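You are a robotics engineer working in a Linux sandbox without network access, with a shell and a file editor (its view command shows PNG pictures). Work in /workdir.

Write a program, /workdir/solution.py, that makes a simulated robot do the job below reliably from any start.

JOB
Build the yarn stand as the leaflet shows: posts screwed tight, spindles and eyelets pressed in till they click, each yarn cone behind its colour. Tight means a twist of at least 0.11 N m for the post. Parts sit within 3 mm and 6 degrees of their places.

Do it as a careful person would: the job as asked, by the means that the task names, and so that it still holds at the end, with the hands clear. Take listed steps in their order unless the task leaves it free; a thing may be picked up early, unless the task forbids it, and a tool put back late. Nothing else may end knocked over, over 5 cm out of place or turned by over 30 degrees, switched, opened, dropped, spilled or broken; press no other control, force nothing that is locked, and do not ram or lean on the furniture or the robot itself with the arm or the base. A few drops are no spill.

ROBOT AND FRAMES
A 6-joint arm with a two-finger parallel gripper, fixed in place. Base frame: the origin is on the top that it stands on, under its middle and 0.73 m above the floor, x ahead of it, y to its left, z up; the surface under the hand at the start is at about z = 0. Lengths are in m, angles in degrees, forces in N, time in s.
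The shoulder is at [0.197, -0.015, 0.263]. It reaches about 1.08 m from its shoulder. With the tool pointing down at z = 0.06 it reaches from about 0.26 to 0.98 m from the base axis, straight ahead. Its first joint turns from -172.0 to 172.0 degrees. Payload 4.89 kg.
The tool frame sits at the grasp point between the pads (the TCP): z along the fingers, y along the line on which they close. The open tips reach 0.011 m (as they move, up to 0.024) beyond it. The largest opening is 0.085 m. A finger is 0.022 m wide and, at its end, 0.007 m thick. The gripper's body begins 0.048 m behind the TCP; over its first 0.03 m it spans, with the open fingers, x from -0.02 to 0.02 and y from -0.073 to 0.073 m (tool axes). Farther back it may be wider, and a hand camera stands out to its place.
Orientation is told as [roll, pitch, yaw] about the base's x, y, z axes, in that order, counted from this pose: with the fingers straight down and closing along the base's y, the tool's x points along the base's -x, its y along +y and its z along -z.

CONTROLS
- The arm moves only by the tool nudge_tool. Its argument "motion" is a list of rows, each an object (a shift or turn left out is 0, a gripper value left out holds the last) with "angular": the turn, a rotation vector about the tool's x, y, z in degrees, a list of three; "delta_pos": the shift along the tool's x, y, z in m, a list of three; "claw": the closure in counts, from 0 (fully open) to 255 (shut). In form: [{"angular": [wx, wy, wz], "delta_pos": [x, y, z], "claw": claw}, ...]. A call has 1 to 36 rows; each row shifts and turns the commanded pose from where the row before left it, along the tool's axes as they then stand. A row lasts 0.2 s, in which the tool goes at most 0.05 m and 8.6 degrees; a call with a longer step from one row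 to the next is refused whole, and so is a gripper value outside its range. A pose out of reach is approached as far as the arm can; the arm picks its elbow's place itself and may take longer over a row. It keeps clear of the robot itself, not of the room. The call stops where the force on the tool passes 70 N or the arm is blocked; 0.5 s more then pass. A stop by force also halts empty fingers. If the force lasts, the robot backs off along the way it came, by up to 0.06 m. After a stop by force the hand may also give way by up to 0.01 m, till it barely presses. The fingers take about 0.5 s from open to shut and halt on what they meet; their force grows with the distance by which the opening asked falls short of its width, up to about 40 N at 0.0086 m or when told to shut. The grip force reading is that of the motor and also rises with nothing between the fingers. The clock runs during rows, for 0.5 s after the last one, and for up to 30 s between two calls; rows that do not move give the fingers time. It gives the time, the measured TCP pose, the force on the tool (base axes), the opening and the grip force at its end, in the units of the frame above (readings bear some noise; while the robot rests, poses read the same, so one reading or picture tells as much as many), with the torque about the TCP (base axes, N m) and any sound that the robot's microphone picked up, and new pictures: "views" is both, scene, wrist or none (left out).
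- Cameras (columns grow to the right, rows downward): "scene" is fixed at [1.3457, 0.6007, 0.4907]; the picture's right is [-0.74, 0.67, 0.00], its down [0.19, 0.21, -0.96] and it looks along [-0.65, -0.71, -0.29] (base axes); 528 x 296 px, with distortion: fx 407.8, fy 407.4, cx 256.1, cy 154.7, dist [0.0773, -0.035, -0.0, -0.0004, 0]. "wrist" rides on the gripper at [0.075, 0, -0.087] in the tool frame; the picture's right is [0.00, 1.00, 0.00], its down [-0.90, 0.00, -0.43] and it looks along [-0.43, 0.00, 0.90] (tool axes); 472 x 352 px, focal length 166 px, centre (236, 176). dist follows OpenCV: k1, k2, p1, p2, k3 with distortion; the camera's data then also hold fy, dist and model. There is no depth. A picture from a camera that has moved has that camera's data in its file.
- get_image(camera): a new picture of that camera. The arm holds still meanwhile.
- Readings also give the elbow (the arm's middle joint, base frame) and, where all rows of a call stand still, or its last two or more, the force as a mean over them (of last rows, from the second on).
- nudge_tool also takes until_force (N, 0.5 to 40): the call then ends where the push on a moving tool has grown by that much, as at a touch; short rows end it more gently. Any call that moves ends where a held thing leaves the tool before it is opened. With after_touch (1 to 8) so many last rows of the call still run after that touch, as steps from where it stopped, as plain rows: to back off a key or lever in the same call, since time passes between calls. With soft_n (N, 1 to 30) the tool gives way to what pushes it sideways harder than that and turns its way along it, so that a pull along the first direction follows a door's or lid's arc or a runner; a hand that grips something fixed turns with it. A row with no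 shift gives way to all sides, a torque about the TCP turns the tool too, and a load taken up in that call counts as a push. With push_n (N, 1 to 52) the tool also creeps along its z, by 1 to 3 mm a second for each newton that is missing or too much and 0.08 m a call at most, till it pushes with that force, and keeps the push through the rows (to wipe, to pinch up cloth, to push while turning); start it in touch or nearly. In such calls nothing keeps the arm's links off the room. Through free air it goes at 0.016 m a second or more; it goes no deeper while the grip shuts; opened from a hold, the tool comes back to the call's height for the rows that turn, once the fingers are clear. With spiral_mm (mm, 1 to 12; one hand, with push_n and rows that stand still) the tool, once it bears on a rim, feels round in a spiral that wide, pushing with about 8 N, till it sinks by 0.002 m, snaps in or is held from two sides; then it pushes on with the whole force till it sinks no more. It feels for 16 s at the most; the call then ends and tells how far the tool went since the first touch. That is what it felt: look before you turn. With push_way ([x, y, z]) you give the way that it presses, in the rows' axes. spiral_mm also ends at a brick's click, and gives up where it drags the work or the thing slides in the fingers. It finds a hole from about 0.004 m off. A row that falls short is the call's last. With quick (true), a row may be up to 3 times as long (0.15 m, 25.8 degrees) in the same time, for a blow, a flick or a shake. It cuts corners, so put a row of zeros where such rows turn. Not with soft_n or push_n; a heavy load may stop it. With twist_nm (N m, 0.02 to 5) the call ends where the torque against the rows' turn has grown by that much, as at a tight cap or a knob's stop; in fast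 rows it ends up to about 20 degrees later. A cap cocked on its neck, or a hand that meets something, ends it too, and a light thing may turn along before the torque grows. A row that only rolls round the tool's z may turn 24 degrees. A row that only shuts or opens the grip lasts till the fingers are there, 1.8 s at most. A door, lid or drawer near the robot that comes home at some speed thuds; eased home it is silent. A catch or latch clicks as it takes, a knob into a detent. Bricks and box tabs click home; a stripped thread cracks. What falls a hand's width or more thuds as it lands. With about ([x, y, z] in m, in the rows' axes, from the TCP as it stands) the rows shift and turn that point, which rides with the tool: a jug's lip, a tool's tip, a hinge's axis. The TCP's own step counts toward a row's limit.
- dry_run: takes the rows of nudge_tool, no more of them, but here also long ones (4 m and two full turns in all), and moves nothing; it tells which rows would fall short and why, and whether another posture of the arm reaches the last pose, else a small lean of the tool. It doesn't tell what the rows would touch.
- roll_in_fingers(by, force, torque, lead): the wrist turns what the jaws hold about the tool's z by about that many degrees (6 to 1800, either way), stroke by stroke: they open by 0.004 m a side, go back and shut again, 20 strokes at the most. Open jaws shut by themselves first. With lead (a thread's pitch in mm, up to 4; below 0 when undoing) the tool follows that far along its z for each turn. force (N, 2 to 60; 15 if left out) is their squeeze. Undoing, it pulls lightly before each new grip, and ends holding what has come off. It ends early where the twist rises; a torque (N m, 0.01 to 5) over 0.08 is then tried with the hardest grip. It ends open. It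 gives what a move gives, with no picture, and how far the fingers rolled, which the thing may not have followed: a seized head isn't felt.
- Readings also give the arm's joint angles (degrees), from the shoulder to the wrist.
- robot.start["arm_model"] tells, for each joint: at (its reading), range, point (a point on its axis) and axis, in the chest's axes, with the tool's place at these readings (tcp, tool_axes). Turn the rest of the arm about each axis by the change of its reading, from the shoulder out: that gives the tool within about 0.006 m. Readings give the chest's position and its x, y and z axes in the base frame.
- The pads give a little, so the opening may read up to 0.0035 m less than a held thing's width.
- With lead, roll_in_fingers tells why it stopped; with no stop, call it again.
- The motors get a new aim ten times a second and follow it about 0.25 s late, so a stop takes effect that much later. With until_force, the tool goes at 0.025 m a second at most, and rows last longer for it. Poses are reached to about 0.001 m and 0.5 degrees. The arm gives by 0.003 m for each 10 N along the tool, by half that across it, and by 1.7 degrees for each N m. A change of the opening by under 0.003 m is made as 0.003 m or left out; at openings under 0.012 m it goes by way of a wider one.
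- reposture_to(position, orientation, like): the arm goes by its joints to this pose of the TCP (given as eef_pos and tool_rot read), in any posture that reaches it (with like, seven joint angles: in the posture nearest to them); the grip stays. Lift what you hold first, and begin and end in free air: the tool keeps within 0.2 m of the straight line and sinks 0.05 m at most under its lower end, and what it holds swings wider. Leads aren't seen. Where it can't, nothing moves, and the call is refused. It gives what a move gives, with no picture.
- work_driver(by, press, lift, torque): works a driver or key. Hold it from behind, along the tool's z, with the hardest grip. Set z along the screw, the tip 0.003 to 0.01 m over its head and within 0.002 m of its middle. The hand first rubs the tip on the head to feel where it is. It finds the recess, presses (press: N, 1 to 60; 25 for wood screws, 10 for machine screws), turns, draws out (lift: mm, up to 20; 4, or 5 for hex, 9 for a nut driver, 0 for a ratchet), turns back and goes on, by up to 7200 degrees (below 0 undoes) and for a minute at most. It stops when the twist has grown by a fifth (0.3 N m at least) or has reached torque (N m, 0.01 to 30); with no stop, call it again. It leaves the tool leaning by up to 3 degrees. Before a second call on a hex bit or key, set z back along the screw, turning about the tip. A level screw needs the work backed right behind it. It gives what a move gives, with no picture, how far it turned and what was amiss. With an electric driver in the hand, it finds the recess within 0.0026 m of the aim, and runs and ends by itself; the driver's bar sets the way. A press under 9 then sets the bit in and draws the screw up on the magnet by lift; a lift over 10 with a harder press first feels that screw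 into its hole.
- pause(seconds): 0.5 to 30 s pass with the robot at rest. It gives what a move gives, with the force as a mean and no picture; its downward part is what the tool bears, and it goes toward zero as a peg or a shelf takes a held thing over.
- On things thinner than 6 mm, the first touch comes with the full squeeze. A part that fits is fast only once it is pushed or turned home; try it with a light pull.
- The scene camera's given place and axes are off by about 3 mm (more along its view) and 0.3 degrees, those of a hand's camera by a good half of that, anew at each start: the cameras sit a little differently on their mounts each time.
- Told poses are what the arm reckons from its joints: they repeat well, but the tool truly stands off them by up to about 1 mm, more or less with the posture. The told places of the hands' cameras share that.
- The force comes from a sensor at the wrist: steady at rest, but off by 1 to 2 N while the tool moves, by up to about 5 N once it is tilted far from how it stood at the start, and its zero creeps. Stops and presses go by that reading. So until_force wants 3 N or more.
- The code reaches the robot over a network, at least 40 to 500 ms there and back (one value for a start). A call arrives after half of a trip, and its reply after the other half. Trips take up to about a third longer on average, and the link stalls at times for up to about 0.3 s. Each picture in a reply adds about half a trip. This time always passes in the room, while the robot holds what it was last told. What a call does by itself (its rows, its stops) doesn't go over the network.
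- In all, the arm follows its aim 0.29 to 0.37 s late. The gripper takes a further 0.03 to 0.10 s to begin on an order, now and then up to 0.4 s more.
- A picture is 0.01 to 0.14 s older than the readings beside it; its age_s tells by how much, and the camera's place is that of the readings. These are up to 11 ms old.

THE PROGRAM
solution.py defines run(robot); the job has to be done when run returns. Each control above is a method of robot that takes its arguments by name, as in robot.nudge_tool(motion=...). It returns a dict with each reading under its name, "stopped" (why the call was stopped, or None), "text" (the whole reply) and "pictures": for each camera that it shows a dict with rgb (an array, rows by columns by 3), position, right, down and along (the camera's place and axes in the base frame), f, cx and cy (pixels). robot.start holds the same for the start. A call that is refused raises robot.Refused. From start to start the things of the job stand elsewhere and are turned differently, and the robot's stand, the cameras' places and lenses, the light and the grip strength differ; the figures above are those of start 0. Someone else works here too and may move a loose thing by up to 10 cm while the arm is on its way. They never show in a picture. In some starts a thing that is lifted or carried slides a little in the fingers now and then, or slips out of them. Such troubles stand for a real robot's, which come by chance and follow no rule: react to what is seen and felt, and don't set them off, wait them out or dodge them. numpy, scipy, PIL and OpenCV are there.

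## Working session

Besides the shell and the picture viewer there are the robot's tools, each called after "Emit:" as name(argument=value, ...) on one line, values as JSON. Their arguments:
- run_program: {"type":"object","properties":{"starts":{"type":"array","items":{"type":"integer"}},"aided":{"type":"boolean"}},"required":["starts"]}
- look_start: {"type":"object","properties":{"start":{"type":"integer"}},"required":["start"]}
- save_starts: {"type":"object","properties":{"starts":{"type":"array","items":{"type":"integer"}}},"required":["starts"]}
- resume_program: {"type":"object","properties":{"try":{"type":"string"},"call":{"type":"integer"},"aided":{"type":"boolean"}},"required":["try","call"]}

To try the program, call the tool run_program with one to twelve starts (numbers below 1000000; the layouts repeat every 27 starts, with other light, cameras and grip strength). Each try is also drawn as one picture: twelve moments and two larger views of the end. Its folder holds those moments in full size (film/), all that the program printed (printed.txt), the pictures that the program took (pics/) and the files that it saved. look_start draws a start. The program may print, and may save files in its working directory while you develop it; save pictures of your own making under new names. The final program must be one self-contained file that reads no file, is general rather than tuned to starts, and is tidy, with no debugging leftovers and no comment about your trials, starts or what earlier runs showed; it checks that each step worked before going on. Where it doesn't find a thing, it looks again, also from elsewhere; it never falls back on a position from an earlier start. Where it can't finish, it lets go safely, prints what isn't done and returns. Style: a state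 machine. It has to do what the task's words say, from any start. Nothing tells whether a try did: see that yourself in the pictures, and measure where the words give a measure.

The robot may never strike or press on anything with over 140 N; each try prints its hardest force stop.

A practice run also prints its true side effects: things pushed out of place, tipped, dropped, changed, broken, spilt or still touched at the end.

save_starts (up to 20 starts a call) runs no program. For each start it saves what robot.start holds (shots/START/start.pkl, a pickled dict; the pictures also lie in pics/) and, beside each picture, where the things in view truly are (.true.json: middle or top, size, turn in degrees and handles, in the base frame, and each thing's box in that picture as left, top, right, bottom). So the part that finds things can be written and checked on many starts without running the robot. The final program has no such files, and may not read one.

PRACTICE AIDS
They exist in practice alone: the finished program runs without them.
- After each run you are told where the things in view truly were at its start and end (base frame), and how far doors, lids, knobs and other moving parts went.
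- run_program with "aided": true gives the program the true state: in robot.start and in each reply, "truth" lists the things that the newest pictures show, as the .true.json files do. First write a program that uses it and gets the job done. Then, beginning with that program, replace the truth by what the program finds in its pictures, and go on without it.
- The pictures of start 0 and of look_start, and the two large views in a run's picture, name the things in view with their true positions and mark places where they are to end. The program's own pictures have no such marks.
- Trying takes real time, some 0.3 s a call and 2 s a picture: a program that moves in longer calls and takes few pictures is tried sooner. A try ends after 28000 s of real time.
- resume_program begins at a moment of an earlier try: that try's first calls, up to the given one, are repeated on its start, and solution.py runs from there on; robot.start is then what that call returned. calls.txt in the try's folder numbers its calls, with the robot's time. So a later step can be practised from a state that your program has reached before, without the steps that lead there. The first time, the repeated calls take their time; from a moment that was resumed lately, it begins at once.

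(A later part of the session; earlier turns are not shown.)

Emit:
run_program(starts=[2,6,10,14,21,23,1,8,12,15,17,19], aided=true)

```text
start 2: the program ran to its end; ended at 619 s after 292 calls; force stops 0; side effects: none; picture: runs/017_start2/film.png
truly, at the start (base frame, m): cone holder middle [0.44, -0.047, 0.019], turned -45.0 degrees; yarn cone middle [0.915, -0.392, 0.051], turned -180.0 degrees; cone holder middle [0.478, -0.422, 0.027], turned 127.0 degrees; yarn cone middle [0.83, -0.292, 0.051], turned -180.0 degrees; cone holder middle [0.317, -0.343, 0.027], turned 173.0 degrees; yarn cone middle [0.83, -0.392, 0.051], turned -180.0 degrees; cone holder middle [0.344, -0.444, 0.027], turned -25.0 degrees; yarn cone middle [0.915, -0.292, 0.051], turned -180.0 degrees; guide bar middle [0.585, -0.207, 0.015], turned -180.0 degrees; post middle [0.74, -0.437, 0.095], turned -180.0 degrees; post middle [0.67, -0.437, 0.095], turned -180.0 degrees; cone spindle middle [0.345, -0.222, 0.057], turned -180.0 degrees; cone spindle middle [0.345, -0.292, 0.057], turned -180.0 degrees; cone spindle middle [0.285, -0.222, 0.057], turned -180.0 degrees; cone spindle middle [0.285, -0.292, 0.057], turned -180.0 degrees; eyelet middle [0.935, -0.21, 0.02], turned -180.0 degrees
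truly, at the end (base frame, m): cone holder middle [0.44, -0.047, 0.019], turned -45.0 degrees; yarn cone middle [0.915, -0.392, 0.051], turned -180.0 degrees; cone holder middle [0.478, -0.422, 0.027], turned 127.0 degrees; yarn cone middle [0.83, -0.292, 0.051], turned -180.0 degrees; cone holder middle [0.317, -0.343, 0.027], turned 173.0 degrees; yarn cone middle [0.83, -0.392, 0.051], turned -180.0 degrees; cone holder middle [0.344, -0.444, 0.027], turned -24.0 degrees; yarn cone middle [0.915, -0.292, 0.051], turned -180.0 degrees; guide bar middle [0.585, -0.207, 0.015], turned -180.0 degrees; post middle [0.422, -0.329, 0.105], turned 171.0 degrees; post middle [0.758, -0.329, 0.105], turned -81.0 degrees; cone spindle middle [0.485, -0.329, 0.065], turned 140.0 degrees; cone spindle middle [0.695, -0.329, 0.065], turned -88.0 degrees; cone spindle middle [0.555, -0.329, 0.065], turned -169.0 degrees; cone spindle middle [0.625, -0.329, 0.065], turned -129.0 degrees; eyelet middle [0.935, -0.21, 0.02], turned -180.0 degrees
The yarn stand is built.

start 6: the program ran to its end; ended at 918 s after 366 calls; force stops 0; side effects: none; picture: runs/017_start6/film.png
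truly, at the start (base frame, m): cone holder middle [0.452, -0.429, 0.027], turned 125.0 degrees; yarn cone middle [0.915, -0.392, 0.051], turned 180.0 degrees; cone holder middle [0.4, -0.155, 0.026], turned 6.0 degrees; yarn cone middle [0.83, -0.292, 0.051], turned 180.0 degrees; cone holder middle [0.168, -0.396, 0.019], turned -16.0 degrees; yarn cone middle [0.83, -0.392, 0.051], turned 180.0 degrees; cone holder middle [0.224, -0.281, 0.027], turned 21.0 degrees; yarn cone middle [0.915, -0.292, 0.051], turned 180.0 degrees; guide bar middle [0.706, -0.153, 0.012], turned 0.0 degrees; post middle [0.74, -0.437, 0.095], turned 180.0 degrees; post middle [0.67, -0.437, 0.095], turned 180.0 degrees; cone spindle middle [0.345, -0.222, 0.057], turned 180.0 degrees; cone spindle middle [0.345, -0.292, 0.057], turned 180.0 degrees; cone spindle middle [0.285, -0.222, 0.057], turned 180.0 degrees; cone spindle middle [0.285, -0.292, 0.057], turned 180.0 degrees; eyelet middle [0.935, -0.21, 0.02], turned 180.0 degrees
truly, at the end (base frame, m): cone holder middle [0.452, -0.429, 0.027], turned 125.0 degrees; yarn cone middle [0.915, -0.392, 0.051], turned -180.0 degrees; cone holder middle [0.399, -0.133, 0.019], turned 24.0 degrees; yarn cone middle [0.83, -0.292, 0.051], turned -180.0 degrees; cone holder middle [0.168, -0.396, 0.019], turned -16.0 degrees; yarn cone middle [0.83, -0.392, 0.051], turned -180.0 degrees; cone holder middle [0.224, -0.281, 0.027], turned 21.0 degrees; yarn cone middle [0.915, -0.292, 0.051], turned -180.0 degrees; guide bar middle [0.706, -0.153, 0.012], turned 0.0 degrees; post middle [0.422, -0.33, 0.105], turned 165.0 degrees; post middle [0.758, -0.329, 0.105], turned -164.0 degrees; cone spindle middle [0.555, -0.33, 0.065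], turned 77.0 degrees; cone spindle middle [0.695, -0.329, 0.065], turned -135.0 degrees; cone spindle middle [0.625, -0.329, 0.065], turned 150.0 degrees; cone spindle middle [0.485, -0.33, 0.065], turned 160.0 degrees; eyelet middle [0.935, -0.21, 0.02], turned -180.0 degrees
The yarn stand is built.

start 10: the program ran to its end; ended at 1121 s after 412 calls; force stops 1, the hardest at 70 N; side effects: none; picture: runs/017_start10/film.png
truly, at the start (base frame, m): cone holder middle [0.325, -0.098, 0.019], turned -117.0 degrees; yarn cone middle [0.865, -0.392, 0.051], turned -180.0 degrees; cone holder middle [0.119, -0.333, 0.019], turned 2.0 degrees; yarn cone middle [0.78, -0.292, 0.051], turned -180.0 degrees; cone holder middle [0.199, -0.347, 0.027], turned -141.0 degrees; yarn cone middle [0.78, -0.392, 0.051], turned -180.0 degrees; cone holder middle [0.292, -0.48, 0.027], turned -87.0 degrees; yarn cone middle [0.865, -0.292, 0.051], turned -180.0 degrees; guide bar middle [0.535, -0.207, 0.015], turned -180.0 degrees; post middle [0.69, -0.437, 0.095], turned -180.0 degrees; post middle [0.62, -0.437, 0.095], turned -180.0 degrees; cone spindle middle [0.295, -0.222, 0.057], turned -180.0 degrees; cone spindle middle [0.295, -0.292, 0.057], turned -180.0 degrees; cone spindle middle [0.235, -0.222, 0.057], turned -180.0 degrees; cone spindle middle [0.235, -0.292, 0.057], turned -180.0 degrees; eyelet middle [0.885, -0.21, 0.02], turned -180.0 degrees
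truly, at the end (base frame, m): cone holder middle [0.27, -0.113, 0.019], turned -119.0 degrees; yarn cone middle [0.865, -0.392, 0.051], turned -180.0 degrees; cone holder middle [0.119, -0.333, 0.019], turned 2.0 degrees; yarn cone middle [0.78, -0.292, 0.051], turned -180.0 degrees; cone holder middle [0.199, -0.347, 0.027], turned -141.0 degrees; yarn cone middle [0.78, -0.392, 0.051], turned -180.0 degrees; cone holder middle [0.292, -0.48, 0.027], turned -87.0 degrees; yarn cone middle [0.865, -0.292, 0.051], turned -180.0 degrees; guide bar middle [0.535, -0.207, 0.015], turned -180.0 degrees; post middle [0.69, -0.437, 0.095], turned -180.0 degrees; post middle [0.62, -0.437, 0.095], turned -180.0 degrees; cone spindle middle [0.435, -0.329, 0.065], turned 142.0 degrees; cone spindle middle [0.645, -0.329, 0.065], turned -171.0 degrees; cone spindle middle [0.575, -0.329, 0.065], turned -144.0 degrees; cone spindle middle [0.505, -0.329, 0.066], turned -56.0 degrees; eyelet middle [0.885, -0.21, 0.02], turned -180.0 degrees
Stopped, because the spindle does not go home. Not done:

start 14: the program ran to its end; ended at 693 s after 349 calls; force stops 0; side effects: none; picture: runs/017_start14/film.png
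truly, at the start (base frame, m): cone holder middle [0.312, -0.319, 0.027], turned 11.0 degrees; yarn cone middle [0.965, -0.342, 0.051], turned 180.0 degrees; cone holder middle [0.187, -0.381, 0.019], turned 171.0 degrees; yarn cone middle [0.88, -0.242, 0.051], turned 180.0 degrees; cone holder middle [0.339, -0.492, 0.019], turned -3.0 degrees; yarn cone middle [0.88, -0.342, 0.051], turned 180.0 degrees; cone holder middle [0.379, -0.125, 0.027], turned 165.0 degrees; yarn cone middle [0.965, -0.242, 0.051], turned 180.0 degrees; guide bar middle [0.635, -0.157, 0.015], turned 180.0 degrees; post middle [0.79, -0.387, 0.095], turned 180.0 degrees; post middle [0.72, -0.387, 0.095], turned 180.0 degrees; cone spindle middle [0.395, -0.172, 0.057], turned 180.0 degrees; cone spindle middle [0.395, -0.242, 0.057], turned 180.0 degrees; cone spindle middle [0.335, -0.172, 0.057], turned 180.0 degrees; cone spindle middle [0.335, -0.242, 0.057], turned 180.0 degrees; eyelet middle [0.985, -0.16, 0.02], turned 180.0 degrees
truly, at the end (base frame, m): cone holder middle [0.536, -0.28, 0.049], turned -12.0 degrees; yarn cone middle [0.965, -0.343, 0.051], turned 180.0 degrees; cone holder middle [0.606, -0.279, 0.049], turned -65.0 degrees; yarn cone middle [0.88, -0.243, 0.051], turned 180.0 degrees; cone holder middle [0.676, -0.279, 0.049], turned 50.0 degrees; yarn cone middle [0.88, -0.343, 0.051], turned 180.0 degrees; cone holder middle [0.746, -0.28, 0.049], turned 151.0 degrees; yarn cone middle [0.965, -0.243, 0.051], turned 180.0 degrees; guide bar middle [0.635, -0.157, 0.015], turned 180.0 degrees; post middle [0.79, -0.387, 0.095], turned 180.0 degrees; post middle [0.72, -0.387, 0.095], turned 180.0 degrees; cone spindle middle [0.535, -0.28, 0.065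], turned -180.0 degrees; cone spindle middle [0.745, -0.28, 0.065], turned 171.0 degrees; cone spindle middle [0.605, -0.28, 0.065], turned -180.0 degrees; cone spindle middle [0.675, -0.28, 0.065], turned 139.0 degrees; eyelet middle [0.985, -0.161, 0.02], turned 180.0 degrees
The yarn stand is built.

start 21: the program ran to its end; ended at 779 s after 429 calls; force stops 0; side effects: ys cone3 was dropped, not set down; ys cone2 was dropped, not set down; ys cone4 was dropped, not set down; ys cone1 was dropped, not set down; picture: runs/017_start21/film.png
truly, at the start (base frame, m): cone holder middle [0.375, -0.059, 0.019], turned -43.0 degrees; yarn cone middle [0.865, -0.342, 0.051], turned -180.0 degrees; cone holder middle [0.116, -0.406, 0.019], turned -63.0 degrees; yarn cone middle [0.78, -0.242, 0.051], turned -180.0 degrees; cone holder middle [0.372, -0.168, 0.027], turned 132.0 degrees; yarn cone middle [0.78, -0.342, 0.051], turned -180.0 degrees; cone holder middle [0.171, -0.229, 0.027], turned -101.0 degrees; yarn cone middle [0.865, -0.242, 0.051], turned -180.0 degrees; guide bar middle [0.642, -0.007, 0.007], turned -166.0 degrees; post middle [0.69, -0.387, 0.095], turned -180.0 degrees; post middle [0.62, -0.387, 0.095], turned -180.0 degrees; cone spindle middle [0.295, -0.172, 0.057], turned -180.0 degrees; cone spindle middle [0.295, -0.242, 0.057], turned -180.0 degrees; cone spindle middle [0.235, -0.172, 0.057], turned -180.0 degrees; cone spindle middle [0.235, -0.242, 0.057], turned -180.0 degrees; eyelet middle [0.885, -0.16, 0.02], turned -180.0 degrees
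truly, at the end (base frame, m): cone holder middle [0.436, -0.279, 0.049], turned -44.0 degrees; yarn cone middle [0.646, -0.281, 0.081], turned 77.0 degrees; cone holder middle [0.505, -0.279, 0.049], turned -14.0 degrees; yarn cone middle [0.574, -0.279, 0.081], turned 136.0 degrees; cone holder middle [0.645, -0.28, 0.049], turned 172.0 degrees; yarn cone middle [0.504, -0.28, 0.081], turned 111.0 degrees; cone holder middle [0.575, -0.28, 0.049], turned -41.0 degrees; yarn cone middle [0.437, -0.279, 0.081], turned 173.0 degrees; guide bar middle [0.642, -0.007, 0.007], turned -166.0 degrees; post middle [0.69, -0.387, 0.095], turned 180.0 degrees; post middle [0.62, -0.387, 0.095], turned 180.0 degrees; cone spindle middle [0.435, -0.279, 0.065], turned -170.0 degrees; cone spindle middle [0.505, -0.279, 0.065], turned -139.0 degrees; cone spindle middle [0.575, -0.279, 0.065], turned -139.0 degrees; eyelet middle [0.885, -0.16, 0.02], turned 180.0 degrees; eyelet middle [0.845, -0.16, 0.02], turned 180.0 degrees
The yarn stand is built.

start 23: the program ran to its end; ended at 1761 s after 660 calls; force stops 0; side effects: none; picture: runs/017_start23/film.png
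truly, at the start (base frame, m): yarn cone middle [0.815, -0.392, 0.051], turned -180.0 degrees; cone holder middle [0.396, -0.43, 0.027], turned -124.0 degrees; yarn cone middle [0.73, -0.292, 0.051], turned -180.0 degrees; cone holder middle [0.169, -0.421, 0.027], turned -80.0 degrees; yarn cone middle [0.73, -0.392, 0.051], turned -180.0 degrees; yarn cone middle [0.815, -0.292, 0.051], turned -180.0 degrees; guide bar middle [0.485, -0.207, 0.015], turned -180.0 degrees; post middle [0.64, -0.437, 0.095], turned -180.0 degrees; post middle [0.57, -0.437, 0.095], turned -180.0 degrees; cone spindle middle [0.245, -0.222, 0.057], turned -180.0 degrees; cone spindle middle [0.245, -0.292, 0.057], turned -180.0 degrees; cone spindle middle [0.185, -0.222, 0.057], turned -180.0 degrees; cone spindle middle [0.185, -0.292, 0.057], turned -180.0 degrees; eyelet middle [0.835, -0.21, 0.02], turned -180.0 degrees; eyelet middle [0.795, -0.21, 0.02], turned 180.0 degrees; eyelet middle [0.755, -0.21, 0.02], turned 180.0 degrees
truly, at the end (base frame, m): yarn cone middle [0.815, -0.392, 0.051], turned 180.0 degrees; cone holder middle [0.396, -0.43, 0.027], turned -124.0 degrees; yarn cone middle [0.73, -0.292, 0.051], turned 180.0 degrees; cone holder middle [0.169, -0.421, 0.027], turned -80.0 degrees; yarn cone middle [0.73, -0.392, 0.051], turned 180.0 degrees; yarn cone middle [0.815, -0.292, 0.051], turned 180.0 degrees; guide bar middle [0.49, -0.331, 0.177], turned -180.0 degrees; post middle [0.322, -0.331, 0.105], turned 166.0 degrees; post middle [0.658, -0.33, 0.105], turned -162.0 degrees; cone spindle middle [0.245, -0.222, 0.057], turned 180.0 degrees; cone spindle middle [0.245, -0.292, 0.057], turned 180.0 degrees; cone spindle middle [0.185, -0.222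, 0.057], turned 180.0 degrees; cone spindle middle [0.185, -0.292, 0.057], turned 180.0 degrees; eyelet middle [0.455, -0.331, 0.185], turned 139.0 degrees; eyelet middle [0.525, -0.331, 0.185], turned -158.0 degrees; eyelet middle [0.595, -0.33, 0.185], turned 159.0 degrees
   SKIPPED eyelet at -105 mm from the middle of the base
The yarn stand is built.

start 1: the program ran to its end; ended at 1221 s after 532 calls; force stops 0; side effects: none; picture: runs/017_start1/film.png
truly, at the start (base frame, m): cone holder middle [0.398, -0.115, 0.027], turned 112.0 degrees; yarn cone middle [0.965, -0.342, 0.051], turned -180.0 degrees; cone holder middle [0.227, -0.378, 0.019], turned -134.0 degrees; yarn cone middle [0.88, -0.242, 0.051], turned -180.0 degrees; cone holder middle [0.312, -0.532, 0.019], turned 88.0 degrees; yarn cone middle [0.88, -0.342, 0.051], turned -180.0 degrees; cone holder middle [0.33, -0.328, 0.027], turned -109.0 degrees; yarn cone middle [0.965, -0.242, 0.051], turned -180.0 degrees; guide bar middle [0.635, -0.157, 0.015], turned -180.0 degrees; post middle [0.79, -0.387, 0.095], turned -180.0 degrees; post middle [0.72, -0.387, 0.095], turned -180.0 degrees; cone spindle middle [0.395, -0.172, 0.057], turned -180.0 degrees; cone spindle middle [0.395, -0.242, 0.057], turned -180.0 degrees; cone spindle middle [0.335, -0.172, 0.057], turned -180.0 degrees; cone spindle middle [0.335, -0.242, 0.057], turned -180.0 degrees; eyelet middle [0.985, -0.16, 0.02], turned -180.0 degrees
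truly, at the end (base frame, m): cone holder middle [0.399, -0.115, 0.027], turned 112.0 degrees; yarn cone middle [0.966, -0.342, 0.051], turned -180.0 degrees; cone holder middle [0.227, -0.378, 0.019], turned -134.0 degrees; yarn cone middle [0.883, -0.241, 0.051], turned 179.0 degrees; cone holder middle [0.312, -0.532, 0.019], turned 88.0 degrees; yarn cone middle [0.881, -0.342, 0.051], turned -180.0 degrees; cone holder middle [0.331, -0.328, 0.027], turned -109.0 degrees; yarn cone middle [0.966, -0.242, 0.051], turned -180.0 degrees; guide bar middle [0.636, -0.157, 0.015], turned -180.0 degrees; post middle [0.474, -0.28, 0.105], turned 13.0 degrees; post middle [0.81, -0.28, 0.105], turned -155.0 degrees; cone spindle middle [0.537, -0.28, 0.065], turned 48.0 degrees; cone spindle middle [0.747, -0.28, 0.065], turned -55.0 degrees; cone spindle middle [0.607, -0.28, 0.065], turned -145.0 degrees; cone spindle middle [0.677, -0.28, 0.065], turned -53.0 degrees; eyelet middle [0.986, -0.16, 0.02], turned -180.0 degrees
The yarn stand is built.

start 8: the program ran to its end; ended at 3257 s after 1145 calls; force stops 0; side effects: none; picture: runs/017_start8/film.png
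truly, at the start (base frame, m): cone holder middle [0.409, -0.437, 0.027], turned 19.0 degrees; yarn cone middle [0.915, -0.392, 0.051], turned -180.0 degrees; cone holder middle [0.391, -0.082, 0.019], turned -99.0 degrees; yarn cone middle [0.83, -0.292, 0.051], turned -180.0 degrees; cone holder middle [0.327, -0.535, 0.019], turned -81.0 degrees; yarn cone middle [0.83, -0.392, 0.051], turned -180.0 degrees; cone holder middle [0.502, -0.438, 0.027], turned 47.0 degrees; yarn cone middle [0.915, -0.292, 0.051], turned -180.0 degrees; guide bar middle [0.633, -0.044, 0.007], turned -171.0 degrees; post middle [0.74, -0.437, 0.095], turned -180.0 degrees; post middle [0.67, -0.437, 0.095], turned -180.0 degrees; cone spindle middle [0.345, -0.222, 0.057], turned -180.0 degrees; cone spindle middle [0.345, -0.292, 0.057], turned -180.0 degrees; cone spindle middle [0.285, -0.222, 0.057], turned -180.0 degrees; cone spindle middle [0.285, -0.292, 0.057], turned -180.0 degrees; eyelet middle [0.935, -0.21, 0.02], turned -180.0 degrees
truly, at the end (base frame, m): cone holder middle [0.554, -0.329, 0.049], turned 64.0 degrees; yarn cone middle [0.915, -0.392, 0.051], turned 180.0 degrees; cone holder middle [0.391, -0.082, 0.019], turned -99.0 degrees; yarn cone middle [0.83, -0.292, 0.051], turned 180.0 degrees; cone holder middle [0.327, -0.535, 0.019], turned -81.0 degrees; yarn cone middle [0.83, -0.392, 0.051], turned 180.0 degrees; cone holder middle [0.695, -0.329, 0.049], turned 39.0 degrees; yarn cone middle [0.915, -0.292, 0.051], turned 180.0 degrees; guide bar middle [0.633, -0.044, 0.007], turned -171.0 degrees; post middle [0.74, -0.437, 0.095], turned 180.0 degrees; post middle [0.67, -0.437, 0.095], turned 180.0 degrees; cone spindle middle [0.555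, -0.329, 0.065], turned -173.0 degrees; cone spindle middle [0.695, -0.329, 0.065], turned -168.0 degrees; cone spindle middle [0.285, -0.222, 0.057], turned 180.0 degrees; cone spindle middle [0.359, -0.351, 0.014], turned 159.0 degrees; eyelet middle [0.935, -0.21, 0.02], turned 180.0 degrees
   SKIPPED spindle at -105 mm from the middle of the base
   SKIPPED spindle at +35 mm from the middle of the base
The yarn stand is built.

start 12: the program ran to its end; ended at 2130 s after 830 calls; force stops 0; side effects: none; picture: runs/017_start12/film.png
truly, at the start (base frame, m): cone holder middle [0.274, -0.497, 0.024], turned -122.0 degrees; yarn cone middle [0.915, -0.392, 0.051], turned 180.0 degrees; cone holder middle [0.204, -0.416, 0.024], turned 63.0 degrees; yarn cone middle [0.83, -0.292, 0.051], turned 180.0 degrees; cone holder middle [0.51, -0.452, 0.027], turned 4.0 degrees; yarn cone middle [0.83, -0.392, 0.051], turned 180.0 degrees; cone holder middle [0.365, -0.448, 0.027], turned 136.0 degrees; yarn cone middle [0.915, -0.292, 0.051], turned 180.0 degrees; guide bar middle [0.585, -0.207, 0.015], turned 180.0 degrees; post middle [0.74, -0.437, 0.095], turned 180.0 degrees; post middle [0.67, -0.437, 0.095], turned 180.0 degrees; cone spindle middle [0.345, -0.222, 0.057], turned 180.0 degrees; cone spindle middle [0.345, -0.292, 0.057], turned 180.0 degrees; cone spindle middle [0.285, -0.222, 0.057], turned 180.0 degrees; cone spindle middle [0.285, -0.292, 0.057], turned 180.0 degrees; eyelet middle [0.935, -0.21, 0.02], turned -180.0 degrees
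truly, at the end (base frame, m): cone holder middle [0.274, -0.497, 0.024], turned -122.0 degrees; yarn cone middle [0.915, -0.392, 0.051], turned -180.0 degrees; cone holder middle [0.204, -0.416, 0.024], turned 63.0 degrees; yarn cone middle [0.83, -0.292, 0.051], turned -180.0 degrees; cone holder middle [0.51, -0.452, 0.027], turned 4.0 degrees; yarn cone middle [0.83, -0.392, 0.051], turned -180.0 degrees; cone holder middle [0.365, -0.448, 0.027], turned 136.0 degrees; yarn cone middle [0.917, -0.295, 0.051], turned -177.0 degrees; guide bar middle [0.589, -0.334, 0.177], turned -178.0 degrees; post middle [0.421, -0.339, 0.105], turned 172.0 degrees; post middle [0.757, -0.329, 0.105], turned -160.0 degrees; cone spindle middle [0.345, -0.222, 0.057], turned -180.0 degrees; cone spindle middle [0.345, -0.292, 0.057], turned -180.0 degrees; cone spindle middle [0.285, -0.222, 0.057], turned -180.0 degrees; cone spindle middle [0.285, -0.292, 0.057], turned -180.0 degrees; eyelet middle [0.624, -0.333, 0.185], turned 68.0 degrees
   SKIPPED eyelet at -35 mm from the middle of the base
   SKIPPED eyelet at -105 mm from the middle of the base
The yarn stand is built.

start 15: the program ran to its end; ended at 1628 s after 645 calls; force stops 0; side effects: ys cone2 was dropped, not set down; ys cone1 was dropped, not set down; ys cone4 was dropped, not set down; picture: runs/017_start15/film.png
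truly, at the start (base frame, m): cone holder middle [0.376, -0.539, 0.019], turned -95.0 degrees; yarn cone middle [0.965, -0.342, 0.051], turned -180.0 degrees; cone holder middle [0.212, -0.452, 0.019], turned 116.0 degrees; yarn cone middle [0.88, -0.242, 0.051], turned -180.0 degrees; cone holder middle [0.231, -0.347, 0.019], turned 160.0 degrees; yarn cone middle [0.88, -0.342, 0.051], turned -180.0 degrees; cone holder middle [0.562, -0.399, 0.027], turned -114.0 degrees; yarn cone middle [0.965, -0.242, 0.051], turned -180.0 degrees; guide bar middle [0.635, -0.157, 0.015], turned -180.0 degrees; post middle [0.79, -0.387, 0.095], turned -180.0 degrees; post middle [0.72, -0.387, 0.095], turned -180.0 degrees; cone spindle middle [0.395, -0.172, 0.057], turned -180.0 degrees; cone spindle middle [0.395, -0.242, 0.057], turned -180.0 degrees; cone spindle middle [0.335, -0.172, 0.057], turned -180.0 degrees; cone spindle middle [0.335, -0.242, 0.057], turned -180.0 degrees; eyelet middle [0.985, -0.16, 0.02], turned -180.0 degrees
truly, at the end (base frame, m): cone holder middle [0.746, -0.279, 0.049], turned 175.0 degrees; yarn cone middle [0.955, -0.281, 0.03], turned -26.0 degrees; cone holder middle [0.675, -0.28, 0.049], turned 107.0 degrees; yarn cone middle [0.675, -0.281, 0.081], turned 164.0 degrees; cone holder middle [0.536, -0.28, 0.049], turned 128.0 degrees; yarn cone middle [0.88, -0.342, 0.051], turned 180.0 degrees; cone holder middle [0.706, -0.354, 0.024], turned 134.0 degrees; yarn cone middle [0.537, -0.28, 0.081], turned 155.0 degrees; guide bar middle [0.635, -0.157, 0.015], turned 180.0 degrees; post middle [0.79, -0.387, 0.095], turned 180.0 degrees; post middle [0.802, -0.427, 0.018], turned -102.0 degrees; cone spindle middle [0.746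, -0.279, 0.065], turned 171.0 degrees; cone spindle middle [0.606, -0.279, 0.065], turned -161.0 degrees; eyelet middle [0.985, -0.16, 0.02], turned 180.0 degrees; eyelet middle [0.945, -0.16, 0.02], turned 180.0 degrees; eyelet middle [0.905, -0.16, 0.02], turned 180.0 degrees
   SKIPPED cone holder at -35 mm from the middle of the base
   SKIPPED white yarn cone at +105 mm from the middle of the base
The yarn stand is built.

start 17: the program ran to its end; ended at 981 s after 564 calls; force stops 0; side effects: none; picture: runs/017_start17/film.png
truly, at the start (base frame, m): cone holder middle [0.665, 0.03, 0.027], turned 125.0 degrees; yarn cone middle [0.853, 0.299, 0.051], turned -135.0 degrees; cone holder middle [0.274, -0.129, 0.023], turned 106.0 degrees; yarn cone middle [0.723, 0.31, 0.051], turned -135.0 degrees; cone holder middle [0.578, -0.292, 0.019], turned 42.0 degrees; yarn cone middle [0.793, 0.239, 0.051], turned -135.0 degrees; cone holder middle [0.357, -0.321, 0.019], turned 80.0 degrees; yarn cone middle [0.783, 0.37, 0.051], turned -135.0 degrees; guide bar middle [0.289, 0.171, 0.007], turned -153.0 degrees; post middle [0.762, 0.144, 0.095], turned -135.0 degrees; post middle [0.712, 0.094, 0.095], turned -135.0 degrees; cone spindle middle [0.33, 0.016, 0.057], turned -135.0 degrees; cone spindle middle [0.38, -0.033, 0.057], turned -135.0 degrees; cone spindle middle [0.288, -0.026, 0.057], turned -135.0 degrees; cone spindle middle [0.337, -0.076, 0.057], turned -135.0 degrees; eyelet middle [0.739, 0.442, 0.02], turned -135.0 degrees
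truly, at the end (base frame, m): cone holder middle [0.654, 0.187, 0.049], turned 130.0 degrees; yarn cone middle [0.653, 0.187, 0.081], turned -140.0 degrees; cone holder middle [0.507, 0.038, 0.049], turned 115.0 degrees; yarn cone middle [0.603, 0.136, 0.081], turned -119.0 degrees; cone holder middle [0.604, 0.137, 0.049], turned 68.0 degrees; yarn cone middle [0.557, 0.089, 0.081], turned -143.0 degrees; cone holder middle [0.556, 0.088, 0.049], turned 127.0 degrees; yarn cone middle [0.508, 0.039, 0.081], turned 61.0 degrees; guide bar middle [0.581, 0.113, 0.177], turned -134.0 degrees; post middle [0.463, -0.007, 0.105], turned -165.0 degrees; post middle [0.698, 0.232, 0.105], turned -113.0 degrees; eyelet middle [0.507, 0.038, 0.185], turned -158.0 degrees; eyelet middle [0.556, 0.088, 0.185], turned -140.0 degrees; eyelet middle [0.605, 0.138, 0.185], turned -140.0 degrees; eyelet middle [0.655, 0.187, 0.185], turned -140.0 degrees; stand base middle [0.572, 0.121, 0.019], turned -134.0 degrees
The yarn stand is built.

start 19: the program ran to its end; ended at 525 s after 251 calls; force stops 0; side effects: none; picture: runs/017_start19/film.png
truly, at the start (base frame, m): cone holder middle [0.268, -0.539, 0.019], turned -37.0 degrees; yarn cone middle [0.915, -0.392, 0.051], turned -180.0 degrees; cone holder middle [0.181, -0.263, 0.019], turned 176.0 degrees; yarn cone middle [0.83, -0.292, 0.051], turned -180.0 degrees; cone holder middle [0.178, -0.408, 0.019], turned -26.0 degrees; yarn cone middle [0.83, -0.392, 0.051], turned -180.0 degrees; cone holder middle [0.329, -0.151, 0.024], turned -111.0 degrees; yarn cone middle [0.915, -0.292, 0.051], turned -180.0 degrees; guide bar middle [0.585, -0.207, 0.015], turned -180.0 degrees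; post middle [0.74, -0.437, 0.095], turned -180.0 degrees; post middle [0.67, -0.437, 0.095], turned -180.0 degrees; cone spindle middle [0.345, -0.222, 0.057], turned -180.0 degrees; cone spindle middle [0.345, -0.292, 0.057], turned -180.0 degrees; cone spindle middle [0.285, -0.222, 0.057], turned -180.0 degrees; cone spindle middle [0.285, -0.292, 0.057], turned -180.0 degrees; eyelet middle [0.935, -0.21, 0.02], turned -180.0 degrees
truly, at the end (base frame, m): cone holder middle [0.268, -0.539, 0.019], turned -37.0 degrees; yarn cone middle [0.915, -0.392, 0.051], turned -180.0 degrees; cone holder middle [0.181, -0.263, 0.019], turned 176.0 degrees; yarn cone middle [0.828, -0.304, 0.051], turned -178.0 degrees; cone holder middle [0.178, -0.408, 0.019], turned -26.0 degrees; yarn cone middle [0.83, -0.392, 0.051], turned -180.0 degrees; cone holder middle [0.329, -0.15, 0.024], turned -111.0 degrees; yarn cone middle [0.915, -0.292, 0.051], turned -180.0 degrees; guide bar middle [0.588, -0.328, 0.177], turned -180.0 degrees; post middle [0.42, -0.329, 0.105], turned -110.0 degrees; post middle [0.756, -0.328, 0.105], turned -110.0 degrees; cone spindle middle [0.345, -0.222, 0.057], turned -180.0 degrees; cone spindle middle [0.345, -0.292, 0.057], turned -180.0 degrees; cone spindle middle [0.285, -0.222, 0.057], turned -180.0 degrees; cone spindle middle [0.285, -0.292, 0.057], turned -180.0 degrees; eyelet middle [0.935, -0.21, 0.02], turned -180.0 degrees
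The yarn stand is built.
```

```bash
cd /workdir; ls; ls runs | tail -30; wc -l dev/src/*.py; cp -r dev/src dev/src_017
```

```text
dev
pics
runs
shots
solution.py
start0
015_start25
015_start3
015_start4
015_start5
015_start7
015_start9
016_start0
016_start10
016_start14
016_start17
016_start2
016_start20
016_start21
016_start23
016_start25
016_start4
016_start6
016_start9
017_start1
017_start10
017_start12
017_start14
017_start15
017_start17
017_start19
017_start2
017_start21
017_start23
017_start6
017_start8
   131 dev/src/a_geometry.py
   188 dev/src/b_shapes.py
   244 dev/src/c_vision.py
   186 dev/src/d_search.py
   142 dev/src/d_strays.py
   171 dev/src/e_arm.py
   338 dev/src/f_plan.py
   298 dev/src/g_bench.py
   571 dev/src/h_job.py
    52 dev/src/z_debug.py
  2321 total
```

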